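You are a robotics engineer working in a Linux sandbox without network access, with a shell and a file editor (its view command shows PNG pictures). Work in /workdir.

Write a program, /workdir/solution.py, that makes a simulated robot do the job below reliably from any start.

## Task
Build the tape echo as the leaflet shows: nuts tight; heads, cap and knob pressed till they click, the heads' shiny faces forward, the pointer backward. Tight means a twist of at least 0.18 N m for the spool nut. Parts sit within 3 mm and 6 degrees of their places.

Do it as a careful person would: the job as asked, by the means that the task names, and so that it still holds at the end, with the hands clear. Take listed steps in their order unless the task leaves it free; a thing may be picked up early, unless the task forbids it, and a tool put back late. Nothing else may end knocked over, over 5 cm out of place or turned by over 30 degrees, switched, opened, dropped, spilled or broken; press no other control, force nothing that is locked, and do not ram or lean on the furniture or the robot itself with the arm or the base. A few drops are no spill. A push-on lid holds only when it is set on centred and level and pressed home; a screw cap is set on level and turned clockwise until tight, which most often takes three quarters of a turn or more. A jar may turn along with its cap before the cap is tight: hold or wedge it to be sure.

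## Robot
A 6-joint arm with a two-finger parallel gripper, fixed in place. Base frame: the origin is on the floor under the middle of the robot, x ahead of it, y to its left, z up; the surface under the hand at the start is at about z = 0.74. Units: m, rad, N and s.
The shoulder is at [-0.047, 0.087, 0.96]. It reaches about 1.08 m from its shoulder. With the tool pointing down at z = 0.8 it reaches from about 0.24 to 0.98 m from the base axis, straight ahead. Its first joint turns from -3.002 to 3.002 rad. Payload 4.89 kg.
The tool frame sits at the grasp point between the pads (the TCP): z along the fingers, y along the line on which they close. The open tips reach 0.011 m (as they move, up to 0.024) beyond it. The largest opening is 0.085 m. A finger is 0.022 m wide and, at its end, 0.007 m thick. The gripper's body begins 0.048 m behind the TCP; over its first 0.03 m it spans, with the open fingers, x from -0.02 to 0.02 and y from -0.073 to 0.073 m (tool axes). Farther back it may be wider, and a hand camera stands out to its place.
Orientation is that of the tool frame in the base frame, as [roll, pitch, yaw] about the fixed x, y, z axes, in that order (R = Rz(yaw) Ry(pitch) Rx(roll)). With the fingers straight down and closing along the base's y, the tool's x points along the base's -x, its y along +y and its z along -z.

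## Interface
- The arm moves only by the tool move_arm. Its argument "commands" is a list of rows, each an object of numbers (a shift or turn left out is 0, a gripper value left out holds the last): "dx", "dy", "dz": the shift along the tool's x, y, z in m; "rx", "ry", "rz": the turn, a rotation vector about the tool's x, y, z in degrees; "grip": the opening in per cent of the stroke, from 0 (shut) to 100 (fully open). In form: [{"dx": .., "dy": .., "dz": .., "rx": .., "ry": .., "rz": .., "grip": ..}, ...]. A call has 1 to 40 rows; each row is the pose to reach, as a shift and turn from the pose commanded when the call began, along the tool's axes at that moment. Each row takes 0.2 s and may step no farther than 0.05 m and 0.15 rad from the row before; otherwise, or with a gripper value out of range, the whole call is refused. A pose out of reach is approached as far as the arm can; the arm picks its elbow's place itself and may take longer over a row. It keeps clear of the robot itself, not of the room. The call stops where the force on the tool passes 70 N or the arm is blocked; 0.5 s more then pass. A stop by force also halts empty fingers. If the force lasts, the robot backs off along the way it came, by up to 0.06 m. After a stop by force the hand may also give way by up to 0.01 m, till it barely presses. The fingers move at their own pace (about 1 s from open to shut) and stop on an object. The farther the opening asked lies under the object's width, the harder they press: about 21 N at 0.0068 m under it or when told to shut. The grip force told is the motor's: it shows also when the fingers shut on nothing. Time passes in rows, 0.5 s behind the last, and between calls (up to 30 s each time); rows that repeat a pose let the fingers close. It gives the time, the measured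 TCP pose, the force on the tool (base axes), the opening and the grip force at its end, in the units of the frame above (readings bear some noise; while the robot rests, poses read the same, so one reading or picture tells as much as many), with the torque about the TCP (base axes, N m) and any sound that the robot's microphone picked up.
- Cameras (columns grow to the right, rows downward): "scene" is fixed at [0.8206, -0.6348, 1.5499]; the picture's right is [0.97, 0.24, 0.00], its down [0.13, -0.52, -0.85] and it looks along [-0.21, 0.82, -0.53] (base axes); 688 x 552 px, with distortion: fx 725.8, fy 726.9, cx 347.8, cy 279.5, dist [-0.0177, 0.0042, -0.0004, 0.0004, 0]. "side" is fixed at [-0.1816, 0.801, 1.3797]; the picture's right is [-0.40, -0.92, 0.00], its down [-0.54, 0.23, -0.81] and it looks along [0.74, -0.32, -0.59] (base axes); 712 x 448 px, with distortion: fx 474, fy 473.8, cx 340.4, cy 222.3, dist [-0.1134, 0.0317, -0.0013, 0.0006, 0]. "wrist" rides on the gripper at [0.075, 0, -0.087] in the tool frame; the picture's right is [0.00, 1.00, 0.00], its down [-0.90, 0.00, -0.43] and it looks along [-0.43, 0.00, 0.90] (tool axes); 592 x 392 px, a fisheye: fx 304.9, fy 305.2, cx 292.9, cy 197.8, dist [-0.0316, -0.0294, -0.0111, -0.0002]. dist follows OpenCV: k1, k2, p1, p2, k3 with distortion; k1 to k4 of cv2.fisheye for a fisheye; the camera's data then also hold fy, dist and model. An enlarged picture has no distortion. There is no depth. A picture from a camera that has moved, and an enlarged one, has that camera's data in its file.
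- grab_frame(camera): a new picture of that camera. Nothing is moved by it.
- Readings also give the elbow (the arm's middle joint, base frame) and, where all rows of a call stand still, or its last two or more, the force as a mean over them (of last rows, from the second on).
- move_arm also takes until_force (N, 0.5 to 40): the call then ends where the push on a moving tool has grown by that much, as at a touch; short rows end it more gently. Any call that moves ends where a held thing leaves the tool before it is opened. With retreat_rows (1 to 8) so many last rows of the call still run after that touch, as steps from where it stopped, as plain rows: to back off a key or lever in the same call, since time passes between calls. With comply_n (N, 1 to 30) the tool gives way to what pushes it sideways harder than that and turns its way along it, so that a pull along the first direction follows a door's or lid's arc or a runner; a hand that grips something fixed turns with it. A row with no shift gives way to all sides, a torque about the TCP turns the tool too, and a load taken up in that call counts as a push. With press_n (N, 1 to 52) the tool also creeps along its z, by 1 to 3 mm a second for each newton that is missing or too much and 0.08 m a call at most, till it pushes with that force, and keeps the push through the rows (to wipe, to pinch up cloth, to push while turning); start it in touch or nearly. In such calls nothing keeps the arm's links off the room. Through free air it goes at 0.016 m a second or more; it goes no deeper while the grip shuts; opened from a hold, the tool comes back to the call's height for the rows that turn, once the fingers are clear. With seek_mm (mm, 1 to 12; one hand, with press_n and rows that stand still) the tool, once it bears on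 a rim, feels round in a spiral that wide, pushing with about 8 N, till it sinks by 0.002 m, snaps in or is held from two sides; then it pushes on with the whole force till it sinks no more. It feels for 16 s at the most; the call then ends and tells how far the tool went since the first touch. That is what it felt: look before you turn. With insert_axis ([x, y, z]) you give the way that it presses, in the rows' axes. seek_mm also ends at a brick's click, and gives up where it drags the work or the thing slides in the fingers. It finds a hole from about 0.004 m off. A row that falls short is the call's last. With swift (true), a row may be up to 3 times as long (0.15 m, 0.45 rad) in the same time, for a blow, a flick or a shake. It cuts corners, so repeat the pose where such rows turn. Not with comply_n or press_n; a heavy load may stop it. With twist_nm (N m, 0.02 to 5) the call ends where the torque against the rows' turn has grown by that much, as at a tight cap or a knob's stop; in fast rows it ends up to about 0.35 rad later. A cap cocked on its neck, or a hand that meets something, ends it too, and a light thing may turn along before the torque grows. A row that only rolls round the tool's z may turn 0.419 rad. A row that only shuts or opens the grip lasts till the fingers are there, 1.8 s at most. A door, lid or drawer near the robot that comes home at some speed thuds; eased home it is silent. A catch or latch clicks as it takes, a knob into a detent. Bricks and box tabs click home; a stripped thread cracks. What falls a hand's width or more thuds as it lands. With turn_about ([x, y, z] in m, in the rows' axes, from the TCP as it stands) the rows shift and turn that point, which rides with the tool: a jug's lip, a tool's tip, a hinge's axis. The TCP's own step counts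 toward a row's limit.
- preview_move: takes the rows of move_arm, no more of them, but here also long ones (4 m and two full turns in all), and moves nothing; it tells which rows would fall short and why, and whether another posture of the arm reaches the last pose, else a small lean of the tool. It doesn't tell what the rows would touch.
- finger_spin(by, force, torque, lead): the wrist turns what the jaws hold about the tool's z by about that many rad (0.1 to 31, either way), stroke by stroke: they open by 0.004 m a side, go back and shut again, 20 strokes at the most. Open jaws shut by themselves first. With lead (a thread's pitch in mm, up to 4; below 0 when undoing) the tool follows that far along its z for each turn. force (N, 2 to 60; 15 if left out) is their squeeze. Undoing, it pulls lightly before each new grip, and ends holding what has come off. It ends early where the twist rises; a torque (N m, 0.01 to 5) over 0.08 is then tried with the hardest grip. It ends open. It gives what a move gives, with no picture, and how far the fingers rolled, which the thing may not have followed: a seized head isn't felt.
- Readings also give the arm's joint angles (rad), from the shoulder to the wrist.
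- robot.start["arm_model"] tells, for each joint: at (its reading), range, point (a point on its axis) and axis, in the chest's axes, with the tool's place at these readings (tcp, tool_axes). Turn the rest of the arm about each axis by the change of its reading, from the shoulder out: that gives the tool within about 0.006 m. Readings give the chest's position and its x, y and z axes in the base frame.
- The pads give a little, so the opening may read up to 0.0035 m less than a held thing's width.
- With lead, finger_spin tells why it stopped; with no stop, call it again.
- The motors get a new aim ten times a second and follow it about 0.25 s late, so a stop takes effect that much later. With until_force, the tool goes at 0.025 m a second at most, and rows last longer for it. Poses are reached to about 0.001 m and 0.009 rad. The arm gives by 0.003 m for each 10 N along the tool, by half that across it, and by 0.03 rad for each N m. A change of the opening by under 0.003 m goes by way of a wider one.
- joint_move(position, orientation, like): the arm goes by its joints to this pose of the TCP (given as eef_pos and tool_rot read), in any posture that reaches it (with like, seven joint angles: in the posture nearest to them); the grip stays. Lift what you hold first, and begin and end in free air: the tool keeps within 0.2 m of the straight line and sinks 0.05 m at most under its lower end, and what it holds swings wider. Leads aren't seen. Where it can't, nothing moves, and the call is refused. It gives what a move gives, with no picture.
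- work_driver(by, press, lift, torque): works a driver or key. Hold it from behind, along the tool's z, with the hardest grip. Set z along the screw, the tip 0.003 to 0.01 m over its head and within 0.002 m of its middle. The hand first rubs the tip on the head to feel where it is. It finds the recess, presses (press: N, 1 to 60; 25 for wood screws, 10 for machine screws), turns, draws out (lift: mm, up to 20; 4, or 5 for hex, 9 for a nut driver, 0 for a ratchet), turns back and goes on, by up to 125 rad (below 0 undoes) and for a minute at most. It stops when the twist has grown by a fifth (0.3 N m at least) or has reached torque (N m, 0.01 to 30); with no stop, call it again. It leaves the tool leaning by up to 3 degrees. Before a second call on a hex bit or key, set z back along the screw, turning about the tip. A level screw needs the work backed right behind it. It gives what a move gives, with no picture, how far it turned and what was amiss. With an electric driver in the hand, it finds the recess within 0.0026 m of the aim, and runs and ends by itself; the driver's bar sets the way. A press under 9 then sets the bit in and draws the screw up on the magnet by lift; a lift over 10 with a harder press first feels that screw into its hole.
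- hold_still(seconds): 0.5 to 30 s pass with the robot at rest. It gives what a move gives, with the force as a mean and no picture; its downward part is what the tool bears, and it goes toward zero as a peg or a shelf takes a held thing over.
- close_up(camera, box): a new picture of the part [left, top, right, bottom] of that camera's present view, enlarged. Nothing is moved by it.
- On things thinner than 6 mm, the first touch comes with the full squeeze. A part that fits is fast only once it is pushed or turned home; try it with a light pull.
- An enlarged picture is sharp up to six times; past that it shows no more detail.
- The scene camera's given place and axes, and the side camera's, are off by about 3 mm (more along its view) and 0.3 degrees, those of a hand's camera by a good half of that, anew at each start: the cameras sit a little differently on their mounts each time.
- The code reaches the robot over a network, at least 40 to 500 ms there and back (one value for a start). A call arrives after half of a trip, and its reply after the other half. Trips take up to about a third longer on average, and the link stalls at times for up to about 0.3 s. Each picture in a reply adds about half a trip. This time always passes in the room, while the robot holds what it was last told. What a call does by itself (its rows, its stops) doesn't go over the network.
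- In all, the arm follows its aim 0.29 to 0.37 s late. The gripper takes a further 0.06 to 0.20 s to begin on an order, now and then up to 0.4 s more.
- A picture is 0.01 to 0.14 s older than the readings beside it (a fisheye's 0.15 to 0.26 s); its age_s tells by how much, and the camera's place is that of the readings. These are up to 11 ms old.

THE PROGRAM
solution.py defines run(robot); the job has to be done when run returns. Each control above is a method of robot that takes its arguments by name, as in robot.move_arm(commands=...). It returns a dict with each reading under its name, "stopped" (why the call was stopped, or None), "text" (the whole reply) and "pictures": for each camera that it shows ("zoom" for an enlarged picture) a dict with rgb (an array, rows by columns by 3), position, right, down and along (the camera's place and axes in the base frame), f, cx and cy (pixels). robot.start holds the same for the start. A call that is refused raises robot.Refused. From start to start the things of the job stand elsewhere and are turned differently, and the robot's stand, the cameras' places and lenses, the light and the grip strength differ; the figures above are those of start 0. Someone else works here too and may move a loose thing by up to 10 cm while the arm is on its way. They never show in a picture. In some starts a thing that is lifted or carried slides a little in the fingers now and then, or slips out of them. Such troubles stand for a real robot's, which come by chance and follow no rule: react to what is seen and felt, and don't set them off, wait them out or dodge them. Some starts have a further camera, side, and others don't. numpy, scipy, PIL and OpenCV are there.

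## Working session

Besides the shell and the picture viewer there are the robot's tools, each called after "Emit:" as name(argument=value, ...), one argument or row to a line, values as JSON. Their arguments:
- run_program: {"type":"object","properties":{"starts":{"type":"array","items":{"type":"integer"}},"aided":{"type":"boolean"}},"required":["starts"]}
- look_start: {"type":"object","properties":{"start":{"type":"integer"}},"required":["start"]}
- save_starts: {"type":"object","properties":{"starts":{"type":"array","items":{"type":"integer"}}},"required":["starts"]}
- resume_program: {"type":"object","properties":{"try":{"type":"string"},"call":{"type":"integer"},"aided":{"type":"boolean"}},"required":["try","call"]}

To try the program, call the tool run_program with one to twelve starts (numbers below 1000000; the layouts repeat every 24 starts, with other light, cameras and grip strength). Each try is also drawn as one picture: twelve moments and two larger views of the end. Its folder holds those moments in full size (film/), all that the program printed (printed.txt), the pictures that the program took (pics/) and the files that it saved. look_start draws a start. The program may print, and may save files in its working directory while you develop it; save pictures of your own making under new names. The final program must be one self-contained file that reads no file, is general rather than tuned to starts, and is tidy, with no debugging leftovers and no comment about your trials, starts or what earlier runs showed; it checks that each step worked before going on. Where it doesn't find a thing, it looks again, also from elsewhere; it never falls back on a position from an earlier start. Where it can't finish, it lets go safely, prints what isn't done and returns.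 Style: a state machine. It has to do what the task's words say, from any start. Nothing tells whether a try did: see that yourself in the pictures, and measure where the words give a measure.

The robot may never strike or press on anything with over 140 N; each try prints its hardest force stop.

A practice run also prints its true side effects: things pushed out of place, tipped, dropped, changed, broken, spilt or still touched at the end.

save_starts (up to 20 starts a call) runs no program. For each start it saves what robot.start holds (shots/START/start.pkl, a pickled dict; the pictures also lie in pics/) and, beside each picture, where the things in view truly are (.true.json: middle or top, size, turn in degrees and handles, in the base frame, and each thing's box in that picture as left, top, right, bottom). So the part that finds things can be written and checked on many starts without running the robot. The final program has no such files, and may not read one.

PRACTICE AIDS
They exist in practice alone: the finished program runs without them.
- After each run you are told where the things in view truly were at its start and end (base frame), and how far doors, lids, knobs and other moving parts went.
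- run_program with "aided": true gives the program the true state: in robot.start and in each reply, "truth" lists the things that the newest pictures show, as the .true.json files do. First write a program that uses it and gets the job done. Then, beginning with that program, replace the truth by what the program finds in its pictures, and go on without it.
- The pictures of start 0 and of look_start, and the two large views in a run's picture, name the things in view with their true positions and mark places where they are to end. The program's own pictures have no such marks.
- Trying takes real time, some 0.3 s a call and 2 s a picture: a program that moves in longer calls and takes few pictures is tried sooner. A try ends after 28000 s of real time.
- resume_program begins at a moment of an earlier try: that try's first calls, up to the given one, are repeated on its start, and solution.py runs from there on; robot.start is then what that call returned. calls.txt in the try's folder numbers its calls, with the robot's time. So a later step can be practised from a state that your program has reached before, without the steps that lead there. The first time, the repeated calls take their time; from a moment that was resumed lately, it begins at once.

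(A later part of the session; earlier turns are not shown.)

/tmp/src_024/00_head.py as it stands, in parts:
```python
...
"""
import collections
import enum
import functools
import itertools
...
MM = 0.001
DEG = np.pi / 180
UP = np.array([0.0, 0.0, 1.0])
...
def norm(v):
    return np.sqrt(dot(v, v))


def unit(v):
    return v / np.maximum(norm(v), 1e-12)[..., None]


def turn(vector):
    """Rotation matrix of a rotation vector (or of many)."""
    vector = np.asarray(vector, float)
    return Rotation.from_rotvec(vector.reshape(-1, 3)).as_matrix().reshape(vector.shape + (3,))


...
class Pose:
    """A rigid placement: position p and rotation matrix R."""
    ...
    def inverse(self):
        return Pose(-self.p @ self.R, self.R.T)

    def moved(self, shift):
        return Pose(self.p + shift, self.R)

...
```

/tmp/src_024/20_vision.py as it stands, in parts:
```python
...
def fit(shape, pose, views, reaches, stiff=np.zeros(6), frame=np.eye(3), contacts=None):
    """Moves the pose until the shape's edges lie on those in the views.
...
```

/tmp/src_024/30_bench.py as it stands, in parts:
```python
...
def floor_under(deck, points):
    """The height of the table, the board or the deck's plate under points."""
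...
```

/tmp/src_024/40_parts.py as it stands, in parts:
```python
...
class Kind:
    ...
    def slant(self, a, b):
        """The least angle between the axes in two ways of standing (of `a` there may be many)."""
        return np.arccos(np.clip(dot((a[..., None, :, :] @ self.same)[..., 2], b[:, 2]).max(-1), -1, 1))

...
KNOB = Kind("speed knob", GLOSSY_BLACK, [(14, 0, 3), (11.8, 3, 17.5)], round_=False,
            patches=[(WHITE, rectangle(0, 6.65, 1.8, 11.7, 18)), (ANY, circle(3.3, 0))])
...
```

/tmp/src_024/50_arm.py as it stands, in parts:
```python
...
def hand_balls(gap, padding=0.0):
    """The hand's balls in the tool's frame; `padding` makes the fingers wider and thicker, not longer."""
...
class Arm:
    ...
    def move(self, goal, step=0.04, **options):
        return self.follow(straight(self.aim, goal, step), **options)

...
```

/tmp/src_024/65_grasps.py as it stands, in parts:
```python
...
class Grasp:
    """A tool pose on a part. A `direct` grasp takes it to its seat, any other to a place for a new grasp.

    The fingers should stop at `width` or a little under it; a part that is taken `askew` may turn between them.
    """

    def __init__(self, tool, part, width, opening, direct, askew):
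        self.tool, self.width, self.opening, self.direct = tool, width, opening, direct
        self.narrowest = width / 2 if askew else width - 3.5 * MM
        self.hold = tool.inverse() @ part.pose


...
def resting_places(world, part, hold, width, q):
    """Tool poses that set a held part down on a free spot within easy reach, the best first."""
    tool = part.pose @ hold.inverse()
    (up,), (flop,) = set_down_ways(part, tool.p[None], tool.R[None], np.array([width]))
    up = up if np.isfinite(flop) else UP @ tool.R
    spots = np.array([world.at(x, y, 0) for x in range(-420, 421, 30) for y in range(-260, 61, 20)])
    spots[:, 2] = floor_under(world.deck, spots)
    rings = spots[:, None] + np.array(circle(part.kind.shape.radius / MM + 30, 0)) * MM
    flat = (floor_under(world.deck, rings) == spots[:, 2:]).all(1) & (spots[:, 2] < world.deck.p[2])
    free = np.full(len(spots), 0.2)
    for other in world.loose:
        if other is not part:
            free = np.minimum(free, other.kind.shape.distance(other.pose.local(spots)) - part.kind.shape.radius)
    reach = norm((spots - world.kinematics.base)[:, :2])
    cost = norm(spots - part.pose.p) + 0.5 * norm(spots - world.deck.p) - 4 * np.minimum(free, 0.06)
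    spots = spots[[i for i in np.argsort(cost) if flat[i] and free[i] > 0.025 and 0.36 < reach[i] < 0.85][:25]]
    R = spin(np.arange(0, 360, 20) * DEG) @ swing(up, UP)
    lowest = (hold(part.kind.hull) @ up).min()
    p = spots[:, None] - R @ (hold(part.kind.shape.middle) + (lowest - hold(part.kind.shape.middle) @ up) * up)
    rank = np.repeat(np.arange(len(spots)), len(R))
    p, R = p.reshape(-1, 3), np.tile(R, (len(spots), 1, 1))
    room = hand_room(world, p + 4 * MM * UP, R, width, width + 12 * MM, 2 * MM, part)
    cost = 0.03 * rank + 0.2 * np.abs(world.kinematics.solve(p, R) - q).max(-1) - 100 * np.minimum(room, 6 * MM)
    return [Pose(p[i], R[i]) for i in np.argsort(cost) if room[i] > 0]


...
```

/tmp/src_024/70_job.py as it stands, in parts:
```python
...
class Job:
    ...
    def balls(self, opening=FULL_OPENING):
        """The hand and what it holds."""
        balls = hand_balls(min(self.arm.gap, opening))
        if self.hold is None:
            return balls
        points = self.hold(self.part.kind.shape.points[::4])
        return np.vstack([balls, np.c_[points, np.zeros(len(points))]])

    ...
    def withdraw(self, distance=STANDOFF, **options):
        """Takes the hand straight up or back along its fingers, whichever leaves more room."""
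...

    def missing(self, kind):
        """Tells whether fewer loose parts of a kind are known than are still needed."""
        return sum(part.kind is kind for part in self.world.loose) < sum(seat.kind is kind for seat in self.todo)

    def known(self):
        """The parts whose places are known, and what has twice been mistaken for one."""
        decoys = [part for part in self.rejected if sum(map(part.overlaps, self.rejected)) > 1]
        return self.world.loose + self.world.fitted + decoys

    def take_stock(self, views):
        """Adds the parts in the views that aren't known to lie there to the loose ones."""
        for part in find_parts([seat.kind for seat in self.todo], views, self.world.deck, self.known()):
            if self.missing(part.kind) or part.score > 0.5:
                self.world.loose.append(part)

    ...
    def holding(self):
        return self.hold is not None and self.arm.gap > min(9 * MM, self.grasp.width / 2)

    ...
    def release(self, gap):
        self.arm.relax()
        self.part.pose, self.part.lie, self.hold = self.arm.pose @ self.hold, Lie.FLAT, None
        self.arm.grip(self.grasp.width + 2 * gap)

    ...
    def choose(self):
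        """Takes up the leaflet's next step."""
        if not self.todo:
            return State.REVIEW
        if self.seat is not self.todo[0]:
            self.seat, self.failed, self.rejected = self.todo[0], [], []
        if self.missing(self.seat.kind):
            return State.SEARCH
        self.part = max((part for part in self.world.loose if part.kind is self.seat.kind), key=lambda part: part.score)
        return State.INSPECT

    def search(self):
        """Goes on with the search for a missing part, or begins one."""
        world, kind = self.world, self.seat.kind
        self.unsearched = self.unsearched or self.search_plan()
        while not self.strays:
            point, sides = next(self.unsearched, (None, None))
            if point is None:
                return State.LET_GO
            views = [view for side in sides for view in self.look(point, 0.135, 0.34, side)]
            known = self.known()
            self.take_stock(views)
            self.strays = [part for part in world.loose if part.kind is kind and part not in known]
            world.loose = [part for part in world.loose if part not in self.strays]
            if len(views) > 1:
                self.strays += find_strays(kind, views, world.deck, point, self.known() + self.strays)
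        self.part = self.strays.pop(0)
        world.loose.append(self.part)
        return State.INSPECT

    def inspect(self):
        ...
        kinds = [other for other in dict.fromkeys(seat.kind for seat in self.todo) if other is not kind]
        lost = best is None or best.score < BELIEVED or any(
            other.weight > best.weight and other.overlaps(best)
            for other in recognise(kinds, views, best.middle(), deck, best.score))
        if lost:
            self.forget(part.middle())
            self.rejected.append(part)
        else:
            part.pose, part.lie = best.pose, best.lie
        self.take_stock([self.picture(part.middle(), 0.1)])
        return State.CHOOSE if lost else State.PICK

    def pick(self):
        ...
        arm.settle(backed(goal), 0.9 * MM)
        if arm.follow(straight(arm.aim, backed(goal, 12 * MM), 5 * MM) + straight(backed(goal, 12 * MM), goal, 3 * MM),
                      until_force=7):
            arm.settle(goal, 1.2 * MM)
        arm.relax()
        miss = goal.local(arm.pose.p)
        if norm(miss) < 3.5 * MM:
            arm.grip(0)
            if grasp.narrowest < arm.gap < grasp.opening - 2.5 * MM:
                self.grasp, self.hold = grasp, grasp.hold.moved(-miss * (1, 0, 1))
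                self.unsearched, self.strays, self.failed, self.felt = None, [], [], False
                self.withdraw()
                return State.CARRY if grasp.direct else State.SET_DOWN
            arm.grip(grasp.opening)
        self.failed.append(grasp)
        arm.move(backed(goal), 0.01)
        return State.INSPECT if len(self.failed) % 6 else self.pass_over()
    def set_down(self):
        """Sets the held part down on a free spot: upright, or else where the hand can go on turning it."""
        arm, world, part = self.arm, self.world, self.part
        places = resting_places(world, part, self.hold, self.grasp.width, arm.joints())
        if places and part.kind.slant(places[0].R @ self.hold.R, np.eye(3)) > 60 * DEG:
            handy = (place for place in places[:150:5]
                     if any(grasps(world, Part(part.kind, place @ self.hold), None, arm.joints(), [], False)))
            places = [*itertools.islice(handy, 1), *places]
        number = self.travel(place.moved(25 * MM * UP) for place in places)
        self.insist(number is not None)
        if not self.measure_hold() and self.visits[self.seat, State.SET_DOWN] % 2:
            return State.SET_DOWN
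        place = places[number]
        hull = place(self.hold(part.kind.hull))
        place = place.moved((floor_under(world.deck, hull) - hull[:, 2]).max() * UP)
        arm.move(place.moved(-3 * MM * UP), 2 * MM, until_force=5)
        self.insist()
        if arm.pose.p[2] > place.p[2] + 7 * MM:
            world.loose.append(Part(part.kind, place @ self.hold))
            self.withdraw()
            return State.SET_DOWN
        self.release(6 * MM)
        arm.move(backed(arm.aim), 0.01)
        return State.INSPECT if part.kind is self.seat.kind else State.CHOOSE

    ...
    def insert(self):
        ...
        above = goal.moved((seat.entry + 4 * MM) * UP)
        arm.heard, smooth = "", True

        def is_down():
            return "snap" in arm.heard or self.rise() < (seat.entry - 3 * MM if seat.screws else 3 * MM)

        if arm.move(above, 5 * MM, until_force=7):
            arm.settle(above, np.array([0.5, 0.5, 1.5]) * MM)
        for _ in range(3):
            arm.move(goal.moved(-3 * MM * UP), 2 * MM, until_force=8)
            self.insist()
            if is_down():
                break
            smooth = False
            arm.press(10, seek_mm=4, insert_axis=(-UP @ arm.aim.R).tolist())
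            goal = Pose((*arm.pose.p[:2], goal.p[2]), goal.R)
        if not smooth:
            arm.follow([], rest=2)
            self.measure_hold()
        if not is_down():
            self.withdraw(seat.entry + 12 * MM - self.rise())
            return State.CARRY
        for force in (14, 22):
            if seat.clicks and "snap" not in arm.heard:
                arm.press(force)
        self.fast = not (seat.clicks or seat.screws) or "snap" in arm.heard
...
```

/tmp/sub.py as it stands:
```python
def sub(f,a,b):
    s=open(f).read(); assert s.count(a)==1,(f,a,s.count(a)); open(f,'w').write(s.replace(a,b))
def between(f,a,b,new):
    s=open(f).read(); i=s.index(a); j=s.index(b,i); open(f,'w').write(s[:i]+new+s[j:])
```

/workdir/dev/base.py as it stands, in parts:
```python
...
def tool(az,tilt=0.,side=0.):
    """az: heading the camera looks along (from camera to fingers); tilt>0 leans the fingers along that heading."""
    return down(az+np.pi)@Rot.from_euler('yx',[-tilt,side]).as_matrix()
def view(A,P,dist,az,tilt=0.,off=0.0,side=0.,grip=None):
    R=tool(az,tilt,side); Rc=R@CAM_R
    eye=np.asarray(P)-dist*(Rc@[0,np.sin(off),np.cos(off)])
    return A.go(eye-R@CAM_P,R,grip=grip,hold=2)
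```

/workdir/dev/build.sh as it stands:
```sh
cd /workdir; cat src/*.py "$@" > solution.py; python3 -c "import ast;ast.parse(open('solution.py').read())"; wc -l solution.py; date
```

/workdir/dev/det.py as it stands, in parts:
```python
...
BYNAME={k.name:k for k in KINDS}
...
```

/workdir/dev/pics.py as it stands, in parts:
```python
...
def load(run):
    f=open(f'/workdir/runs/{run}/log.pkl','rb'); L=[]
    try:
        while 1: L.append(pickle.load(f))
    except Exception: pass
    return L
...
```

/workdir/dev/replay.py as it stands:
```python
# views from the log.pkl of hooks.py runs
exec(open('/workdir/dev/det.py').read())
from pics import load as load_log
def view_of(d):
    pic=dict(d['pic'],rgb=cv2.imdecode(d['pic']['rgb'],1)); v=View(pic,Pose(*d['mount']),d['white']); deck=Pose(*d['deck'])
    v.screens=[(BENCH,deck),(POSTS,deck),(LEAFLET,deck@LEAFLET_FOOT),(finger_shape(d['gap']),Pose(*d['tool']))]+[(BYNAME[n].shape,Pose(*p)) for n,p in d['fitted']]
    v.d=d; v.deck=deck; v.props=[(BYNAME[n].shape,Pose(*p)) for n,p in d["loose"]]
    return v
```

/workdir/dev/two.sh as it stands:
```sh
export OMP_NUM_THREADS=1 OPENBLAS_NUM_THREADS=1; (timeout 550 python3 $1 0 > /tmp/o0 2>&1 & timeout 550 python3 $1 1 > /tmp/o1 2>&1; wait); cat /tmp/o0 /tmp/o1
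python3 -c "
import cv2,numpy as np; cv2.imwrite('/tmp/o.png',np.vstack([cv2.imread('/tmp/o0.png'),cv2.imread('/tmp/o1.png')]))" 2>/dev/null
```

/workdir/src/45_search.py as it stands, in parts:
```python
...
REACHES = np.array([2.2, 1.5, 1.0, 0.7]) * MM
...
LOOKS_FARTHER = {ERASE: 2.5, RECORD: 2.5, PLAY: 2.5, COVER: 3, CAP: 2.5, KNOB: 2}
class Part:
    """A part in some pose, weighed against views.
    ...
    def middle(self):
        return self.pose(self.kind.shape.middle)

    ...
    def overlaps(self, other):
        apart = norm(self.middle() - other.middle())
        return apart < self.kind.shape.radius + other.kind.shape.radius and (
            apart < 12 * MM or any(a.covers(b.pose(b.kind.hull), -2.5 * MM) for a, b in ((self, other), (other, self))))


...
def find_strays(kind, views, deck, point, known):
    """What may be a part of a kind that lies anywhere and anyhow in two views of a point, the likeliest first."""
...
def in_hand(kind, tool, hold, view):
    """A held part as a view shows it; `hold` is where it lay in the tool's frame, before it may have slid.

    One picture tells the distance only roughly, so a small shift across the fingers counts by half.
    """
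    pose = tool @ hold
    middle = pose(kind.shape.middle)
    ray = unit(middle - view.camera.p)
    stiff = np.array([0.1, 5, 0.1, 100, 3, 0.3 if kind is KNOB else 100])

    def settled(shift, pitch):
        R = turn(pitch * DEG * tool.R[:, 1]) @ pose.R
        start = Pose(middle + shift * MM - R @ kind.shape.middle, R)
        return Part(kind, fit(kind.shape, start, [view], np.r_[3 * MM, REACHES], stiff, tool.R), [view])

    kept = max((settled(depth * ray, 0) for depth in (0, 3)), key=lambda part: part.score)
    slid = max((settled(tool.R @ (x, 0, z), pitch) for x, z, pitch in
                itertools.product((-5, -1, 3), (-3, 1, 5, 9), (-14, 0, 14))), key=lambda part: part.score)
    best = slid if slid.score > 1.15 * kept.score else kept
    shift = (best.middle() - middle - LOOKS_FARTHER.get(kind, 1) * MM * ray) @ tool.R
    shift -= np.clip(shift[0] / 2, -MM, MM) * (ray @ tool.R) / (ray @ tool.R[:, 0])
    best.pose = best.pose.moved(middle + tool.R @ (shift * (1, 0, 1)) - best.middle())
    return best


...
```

```bash
cd /workdir; cat > /tmp/e2.py <<'EOF'
exec(open('/tmp/sub.py').read())
f='src/65_grasps.py'
sub(f,'''    The fingers should stop at `width` or a little under it; a part that is taken `askew` may turn between them.
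    """
''','''    The fingers should stop between `narrowest` and `widest`; a part that is taken `askew` may turn between them.
    """
''')
sub(f,'''        self.narrowest = width / 2 if askew else width - 3.5 * MM
''','''        self.narrowest = width / 2 if askew else width - 3.8 * MM
        self.widest = width + 2 * MM if direct else opening - 2.5 * MM
''')
sub(f,'''    lowest = (hold(part.kind.hull) @ up).min()
''','''    balls = hand_balls(width, 2 * MM)
    lowest = min((hold(part.kind.hull) @ up).min(), (balls[:, :3] @ up - balls[:, 3]).min())
''')
f='src/70_job.py'
sub(f,'''            if grasp.narrowest < arm.gap < grasp.opening - 2.5 * MM:''','''            if grasp.narrowest < arm.gap < grasp.widest:''')
sub(f,'''    def missing(self, kind):
        """Tells whether fewer loose parts of a kind are known than are still needed."""
        return sum(part.kind is kind for part in self.world.loose) < sum(seat.kind is kind for seat in self.todo)
''','''    def spare(self, kind):
        """How many more loose parts of a kind are known than are still needed; below 0 if some are missing."""
        return sum(part.kind is kind for part in self.world.loose) - sum(seat.kind is kind for seat in self.todo)
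''')
sub(f,"if self.missing(part.kind) or part.score > 0.5:","if self.spare(part.kind) < 0 or part.score > 0.5:")
sub(f,"if self.missing(self.seat.kind):","if self.spare(self.seat.kind) < 0:")
sub(f,'''                self.strays += find_strays(kind, views, world.deck, point, self.known() + self.strays)
''','''                sure = [part for part in known if part not in world.loose or self.spare(part.kind) <= 0]
                self.strays += find_strays(kind, views, world.deck, point, sure + self.strays)
''')
sub(f,'''            part.pose, part.lie = best.pose, best.lie
''','''            part.pose, part.lie = best.pose, best.lie
            self.world.loose = [other for other in self.world.loose if other is part or not other.overlaps(part)]
''')
sub(f,'''        place = places[number]
        hull = place(self.hold(part.kind.hull))
        place = place.moved((floor_under(world.deck, hull) - hull[:, 2]).max() * UP)
''','''        balls = self.balls()
        centres = places[number](balls[:, :3])
        place = places[number].moved((floor_under(world.deck, centres) + balls[:, 3] - centres[:, 2]).max() * UP)
''')
sub(f,'''        for _ in range(3):
            if self.holding():
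                self.set_down()
        if self.world is not None:
''','''        for _ in range(3):
            with contextlib.suppress(Halted):
                if self.holding():
                    self.set_down()
        if self.holding():
            self.arm.move(self.arm.aim.moved(-0.35 * UP), 5 * MM, until_force=5)
            self.release(6 * MM)
            self.withdraw()
        if self.world is not None:
''')
sub('src/00_head.py','import collections\n','import collections\nimport contextlib\n')
EOF
python3 /tmp/e2.py; grep -n "missing(" src/*.py dev/*.py; sh dev/build.sh; cat > dev/hand_stats.py <<'EOF'
exec(open('/workdir/dev/replay.py').read())
import pickle
if os.environ.get('X'): exec(open(os.environ['X']).read())
half=int(sys.argv[1]); res=[]
for run in sorted(glob.glob('/workdir/runs/024*')+glob.glob('/workdir/runs/021*'))[half::2]:
    L=load_log(run.split('/')[-1]); P={d['n']:d for d in L if d['what']=='pic'}; first=True
    for f in L:
        if f['what']=='fit' and f['tag']=='fresh': first=True
        if f['what']=='fit' and f['tag']=='in_hand' and first:
            first=False
            v=view_of(P[f['n']]); k=BYNAME[f['kind']]; tool=Pose(*v.d['tool']); hold=Pose(*v.d['hold'])
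            if not v.d['state'].startswith('CARRY'): continue
            m=(tool@hold)(k.shape.middle); T=[t for t in v.d['truth'] if t['name']==k.name]
            if not T: continue
            t=min(T,key=lambda t:norm(m-t['centre']))
            if norm(m-t['centre'])>.02: continue
            p=in_hand(k,tool,hold,v); h=tool.inverse()@p.pose
            res.append((run[-11:],f['n'],k.name,(p.middle()-t['centre'])@tool.R/MM,(m-t['centre'])@tool.R/MM,k.slant(h.R,hold.R)/DEG,p.score))
pickle.dump(res,open('/tmp/hs%s%d.pkl'%(os.environ.get('TAG',''),half),'wb'))
EOF
cat > /tmp/hs.py <<'EOF'
import pickle,sys,numpy as np,collections
for tag in sys.argv[1:]:
    R=sum((pickle.load(open('/tmp/hs%s%d.pkl'%(tag,h),'rb')) for h in (0,1)),[])
    print('==',tag,len(R)); by=collections.defaultdict(list)
    for r in R: by[r[2]].append(r)
    for k,v in sorted(by.items()):
        e=np.array([r[3] for r in v]); print('%-15s'%k,len(v),'x med %.1f sd %.2f max %.1f'%(np.median(e[:,0]),e[:,0].std(),abs(e[:,0]).max()),'z med %.1f sd %.2f'%(np.median(e[:,2]),e[:,2].std()),'score med %.2f min %.2f'%(np.median([r[6] for r in v]),min(r[6] for r in v)),[(r[0],r[1],r[3].round(1).tolist(),round(r[5])) for r in v if abs(r[3][0])>1.5 or r[5]>4])
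EOF
time TAG=a sh dev/two.sh dev/hand_stats.py; python3 /tmp/hs.py a
```

```text
1942 solution.py
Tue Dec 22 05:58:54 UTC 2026
== a 221
capstan sleeve  16 x med 0.0 sd 1.74 max 6.6 z med 0.1 sd 1.77 score med 0.68 min 0.48 [('024_start53', 119, [-6.6, 0.6, 6.8], 13)]
empty spool     14 x med 0.2 sd 0.68 max 1.3 z med 0.1 sd 0.49 score med 0.85 min 0.80 []
erase head      15 x med -0.3 sd 0.48 max 1.2 z med 0.6 sd 0.53 score med 0.77 min 0.69 []
full spool      13 x med -0.1 sd 0.72 max 1.1 z med 0.3 sd 0.60 score med 0.88 min 0.83 []
guide roller    46 x med 0.1 sd 0.70 max 1.7 z med 0.3 sd 0.75 score med 0.36 min 0.15 [('024_start48', 89, [1.7, -0.4, -0.3], 0)]
head cover      15 x med -0.3 sd 0.71 max 1.4 z med 1.3 sd 0.86 score med 0.69 min 0.52 []
pinch roller    22 x med -0.0 sd 0.53 max 1.0 z med 0.5 sd 0.65 score med 0.74 min 0.67 []
play head       16 x med -0.2 sd 0.54 max 1.2 z med 0.6 sd 0.63 score med 0.67 min 0.62 []
record head     16 x med -0.3 sd 0.75 max 1.3 z med 0.3 sd 0.81 score med 0.64 min 0.54 []
roller cap      13 x med 0.1 sd 0.71 max 1.1 z med 1.2 sd 1.04 score med 0.66 min 0.60 []
speed knob      12 x med -0.0 sd 0.65 max 1.3 z med 0.1 sd 1.04 score med 0.72 min 0.62 []
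spool nut       23 x med 0.0 sd 0.55 max 1.4 z med 0.0 sd 0.78 score med 0.83 min 0.55 []
real	3m50.467s
user	7m13.371s
sys	0m0.630s
```

```bash
cd /workdir; cat > /tmp/xh.py <<'EOF'
def in_hand(kind, tool, hold, view):
    pose = tool @ hold
    middle = pose(kind.shape.middle)
    ray = unit(middle - view.camera.p)
    stiff = np.array([0.1, 5, 0.1, 100, 3, 0.3 if kind is KNOB else 100])

    def settled(shift, pitch):
        R = turn(pitch * DEG * tool.R[:, 1]) @ pose.R
        start = Pose(middle + shift * MM - R @ kind.shape.middle, R)
        return Part(kind, fit(kind.shape, start, [view], np.r_[3 * MM, REACHES][2 * (pitch == 0 and shift @ tool.R[:,1] > 5):], stiff, tool.R), [view])

    kept = max((settled(depth * ray + y * tool.R[:, 1], 0) for depth in (0, 3) for y in (0, -1.2, 1.2)), key=lambda part: part.score)
    slid = max((settled(tool.R @ (x, 0, z), pitch) for x, z, pitch in
                itertools.product((-5, -1, 3), (-3, 1, 5, 9), (-14, 0, 14))), key=lambda part: part.score)
    best = slid if slid.score > 1.15 * kept.score else kept
    shift = (best.middle() - middle - LOOKS_FARTHER.get(kind, 1) * MM * ray) @ tool.R
    shift -= np.clip(shift[0] / 2, -MM, MM) * (ray @ tool.R) / (ray @ tool.R[:, 0])
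    best.pose = best.pose.moved(middle + tool.R @ (shift * (1, 0, 1)) - best.middle())
    return best
EOF
time X=/tmp/xh.py TAG=b sh dev/two.sh dev/hand_stats.py; python3 /tmp/hs.py b
```

```text
== b 221
capstan sleeve  16 x med 0.2 sd 0.61 max 1.1 z med 0.1 sd 0.81 score med 0.71 min 0.61 []
empty spool     14 x med 0.2 sd 0.68 max 1.2 z med 0.1 sd 0.49 score med 0.85 min 0.80 []
erase head      15 x med -0.3 sd 0.44 max 1.1 z med 0.5 sd 0.55 score med 0.78 min 0.69 []
full spool      13 x med -0.1 sd 0.71 max 1.1 z med 0.4 sd 0.61 score med 0.88 min 0.85 []
guide roller    46 x med 0.0 sd 0.70 max 1.7 z med 0.3 sd 0.75 score med 0.37 min 0.16 [('024_start48', 89, [1.7, -0.4, -0.3], 0)]
head cover      15 x med -0.3 sd 0.72 max 1.4 z med 1.3 sd 0.83 score med 0.70 min 0.57 []
pinch roller    22 x med -0.1 sd 0.53 max 1.0 z med 0.5 sd 0.64 score med 0.77 min 0.68 []
play head       16 x med -0.2 sd 0.54 max 1.2 z med 0.5 sd 0.57 score med 0.67 min 0.63 []
record head     16 x med -0.2 sd 0.69 max 1.4 z med 0.2 sd 0.76 score med 0.66 min 0.54 []
roller cap      13 x med 0.1 sd 0.68 max 1.1 z med 1.2 sd 0.99 score med 0.66 min 0.64 []
speed knob      12 x med 0.1 sd 0.55 max 1.1 z med 0.2 sd 0.98 score med 0.74 min 0.68 []
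spool nut       23 x med 0.2 sd 0.57 max 1.4 z med 0.0 sd 0.76 score med 0.83 min 0.56 []
real	5m5.868s
user	9m34.977s
sys	0m0.713s
```

```bash
cd /workdir; cat > /tmp/e3.py <<'EOF'
exec(open('/tmp/sub.py').read())
sub('src/45_search.py','''    kept = max((settled(depth * ray, 0) for depth in (0, 3)), key=lambda part: part.score)
''','''    kept = max((settled(depth * ray + y * tool.R[:, 1], 0) for depth in (0, 3) for y in (0, -1.2, 1.2)),
               key=lambda part: part.score)
''')
EOF
python3 /tmp/e3.py; sh dev/build.sh; awk 'length>120' src/*.py; cat dev/drop_test.py | head -40; (NS="0 2 5 17" SLIP=0.01 SHOVE=0.005 T=1 sh dev/two.sh dev/mock.py | tail -30 | cut -c1-400)
```

```text
1943 solution.py
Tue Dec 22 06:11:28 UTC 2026
# offline: first SEARCH views after each drop -> suspects of the sought kind
exec(open('/workdir/dev/replay.py').read())
import re
def cases(runs):
    for run in runs:
        L={d['n']:d for d in load_log(run) if d['what']=='pic'}; lines=open(f'/workdir/runs/{run}/log.txt').read().split('\n')
        for i,l in enumerate(lines):
            if 'LETTING FALL' not in l and 'left the tool' not in l: continue
            n0=max([int(x.split()[1]) for x in lines[:i] if x.startswith('    picture')]); 
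            ns=[n for n in range(n0+1,n0+7) if n in L and L[n]['state'].startswith('SEARCH')][:2]
            if len(ns)==2: yield run,[L[n] for n in ns]
runs=os.environ.get('RUNS','021_start1 021_start19 021_start21 021_start15').split()
only=os.environ.get('ONLY','').split()
C=[c for c in cases(runs) if not only or '%s:%d'%(c[0][9:],c[1][0]['n']) in only]
for run,ds in C[int(sys.argv[1])::2]:
    views=[view_of(d) for d in ds]; d=ds[0]; deck=views[0].deck; kind=SEATS[d['seat']].kind
    known=[Part(BYNAME[n],Pose(*p)) for n,p in d['loose']+d['fitted']]
    T=[t for x in ds for t in x['truth'] if t['name']==kind.name and not any(k.kind is kind and norm(k.middle()-t['centre'])<.006 for k in known)]
    t0=time.time(); F=find_strays(kind,views,deck,d["point"],known); B=bumps(views,deck,d["point"],kind.shape.radius,known)
    s='%s:%d %s truth %s %s | %.0fs'%(run[9:],d['n'],kind.name,(deck.local(T[0]['centre'])/MM).round().tolist() if T else None,T[0]['tilt'] if T else '',time.time()-t0)
    for p in F: s+=' | %s %.2f err %.0f tilt %.0f'%(p.lie.name[:4],p.score,norm(p.middle()-T[0]['centre'])/MM if T else -1,p.pose.tilt()/DEG)
    print(s,' B',['%.2f@%.0f'%(a,norm((b-T[0]['centre'])[:2])/MM) for a,b in B[:4]] if T else '',flush=True)
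   mock: slip pinch roller [349. -35. -35.] 90
   mock: moved roller cap [ -25. -189.  -53.] 90
   mock: moved roller cap [  23. -269.  -53.] 90
   mock: moved spool nut [ 277. -170.  -49.] 90
   mock: moved speed knob [399.  50. -48.] 90
   mock: moved speed knob [406.  84. -53.] 0
   mock: moved speed knob [392.  61. -48.] 90
   mock: moved speed knob [345.  53. -36.] 90
2 seated 15 calls 473 rows 4150 pics 243 cpu 84  HITS [(('play head', 'PUSH'), np.float64(-2.1)), (('play head', 'PUSH'), np.float64(-2.1)), (('play head', 'PUSH'), np.float64(-2.1)), (('play head', 'PUSH'), np.float64(-2.1))]
FIND_ SURVE | . | . | INSPE PICK CARRY RECOV CHECK PUSH CHECK | . | INSPE PICK CARRY RECOV | SEARC INSPE PICK SET_D . | INSPE PICK RECOV | SEARC INSPE | . | INSPE PICK SET_D RECOV | SEARC INSPE PICK INSPE | INSPE PICK SET_D RECOV | SEARC INSPE PICK INSPE | SEARC INSPE PICK SET_D INSPE PICK CARRY RECOV | SEARC INSPE PICK SET_D INSPE PICK RECOV | SEARC INSPE PICK SET_D INSPE PICK CARRY INSER RECOV C
   mock: moved speed knob [196. -60. -36.] 90
   mock: moved empty spool [ 109. -216.  -55.] 0
   mock: moved record head [-440.  -14.  -53.] 90
   mock: slip record head [-450.   -7.  -51.] 0
   mock: slip head cover [-238.   21.  -33.] 90
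   mock: slip guide roller [-36.  58.  11.] 90
   mock: slip guide roller [-241.   21.  -39.] 90
   mock: moved speed knob [292. -72. -36.] 90
   mock: slip pinch roller [226.  27. -42.] 0
   mock: moved pinch roller [242.  18. -35.] 90
   mock: slip pinch roller [233.  73. -35.] 90
   mock: slip full spool [-78.  45.  12.] 0
   mock: moved spool nut [-343.  -87.  -37.] 90
   mock: moved spool nut [-226.  -23.  -37.] 90
   mock: slip spool nut [32. 53. 13.] 90
   mock: moved spool nut [25. 22. 13.] 90
   mock: moved speed knob [ 335. -143.  -53.] 180
   mock: slip speed knob [ 0. 50. 13.] 0
17 seated 15 calls 453 rows 3850 pics 221 cpu 79  HITS [(('head cover', 'SET_DOWN'), np.float64(-7.2)), (('head cover', 'SET_DOWN'), np.float64(-4.2)), (('full spool', 'INSERT'), np.float64(-1.7)), (('full spool', 'INSERT'), np.float64(-1.7))]
FIND_ SURVE | . | INSPE | INSPE PICK RECOV | SEARC . | . | INSPE PICK CARRY RECOV | SEARC INSPE PICK SET_D . | INSPE PICK CARRY RECOV | SEARC INSPE PICK SET_D RECOV | SEARC INSPE PICK SET_D . | . | . | . | INSPE PICK SET_D INSPE PICK RECOV | SEARC INSPE PICK INSPE | INSPE PICK SET_D RECOV | SEARC INSPE PICK SET_D . | . | INSPE PICK CARRY INSER RECOV CHECK | . | INSPE | INSPE PICK CARRY INSER SCREW
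```

```bash
cd /workdir; grep -h "seated" /tmp/o0 /tmp/o1 | cut -c1-200; sh dev/build.sh dev/hooks.py
```

```text
0 seated 15 calls 382 rows 3263 pics 184 cpu 65   []
5 seated 15 calls 387 rows 3305 pics 181 cpu 63   []
2 seated 15 calls 473 rows 4150 pics 243 cpu 84  HITS [(('play head', 'PUSH'), np.float64(-2.1)), (('play head', 'PUSH'), np.float64(-2.1)), (('play head', 'PUSH'), np.float64(-2.1)), (('play head', '
17 seated 15 calls 453 rows 3850 pics 221 cpu 79  HITS [(('head cover', 'SET_DOWN'), np.float64(-7.2)), (('head cover', 'SET_DOWN'), np.float64(-4.2)), (('full spool', 'INSERT'), np.float64(-1.7)), ((
2021 solution.py
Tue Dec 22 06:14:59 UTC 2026
```

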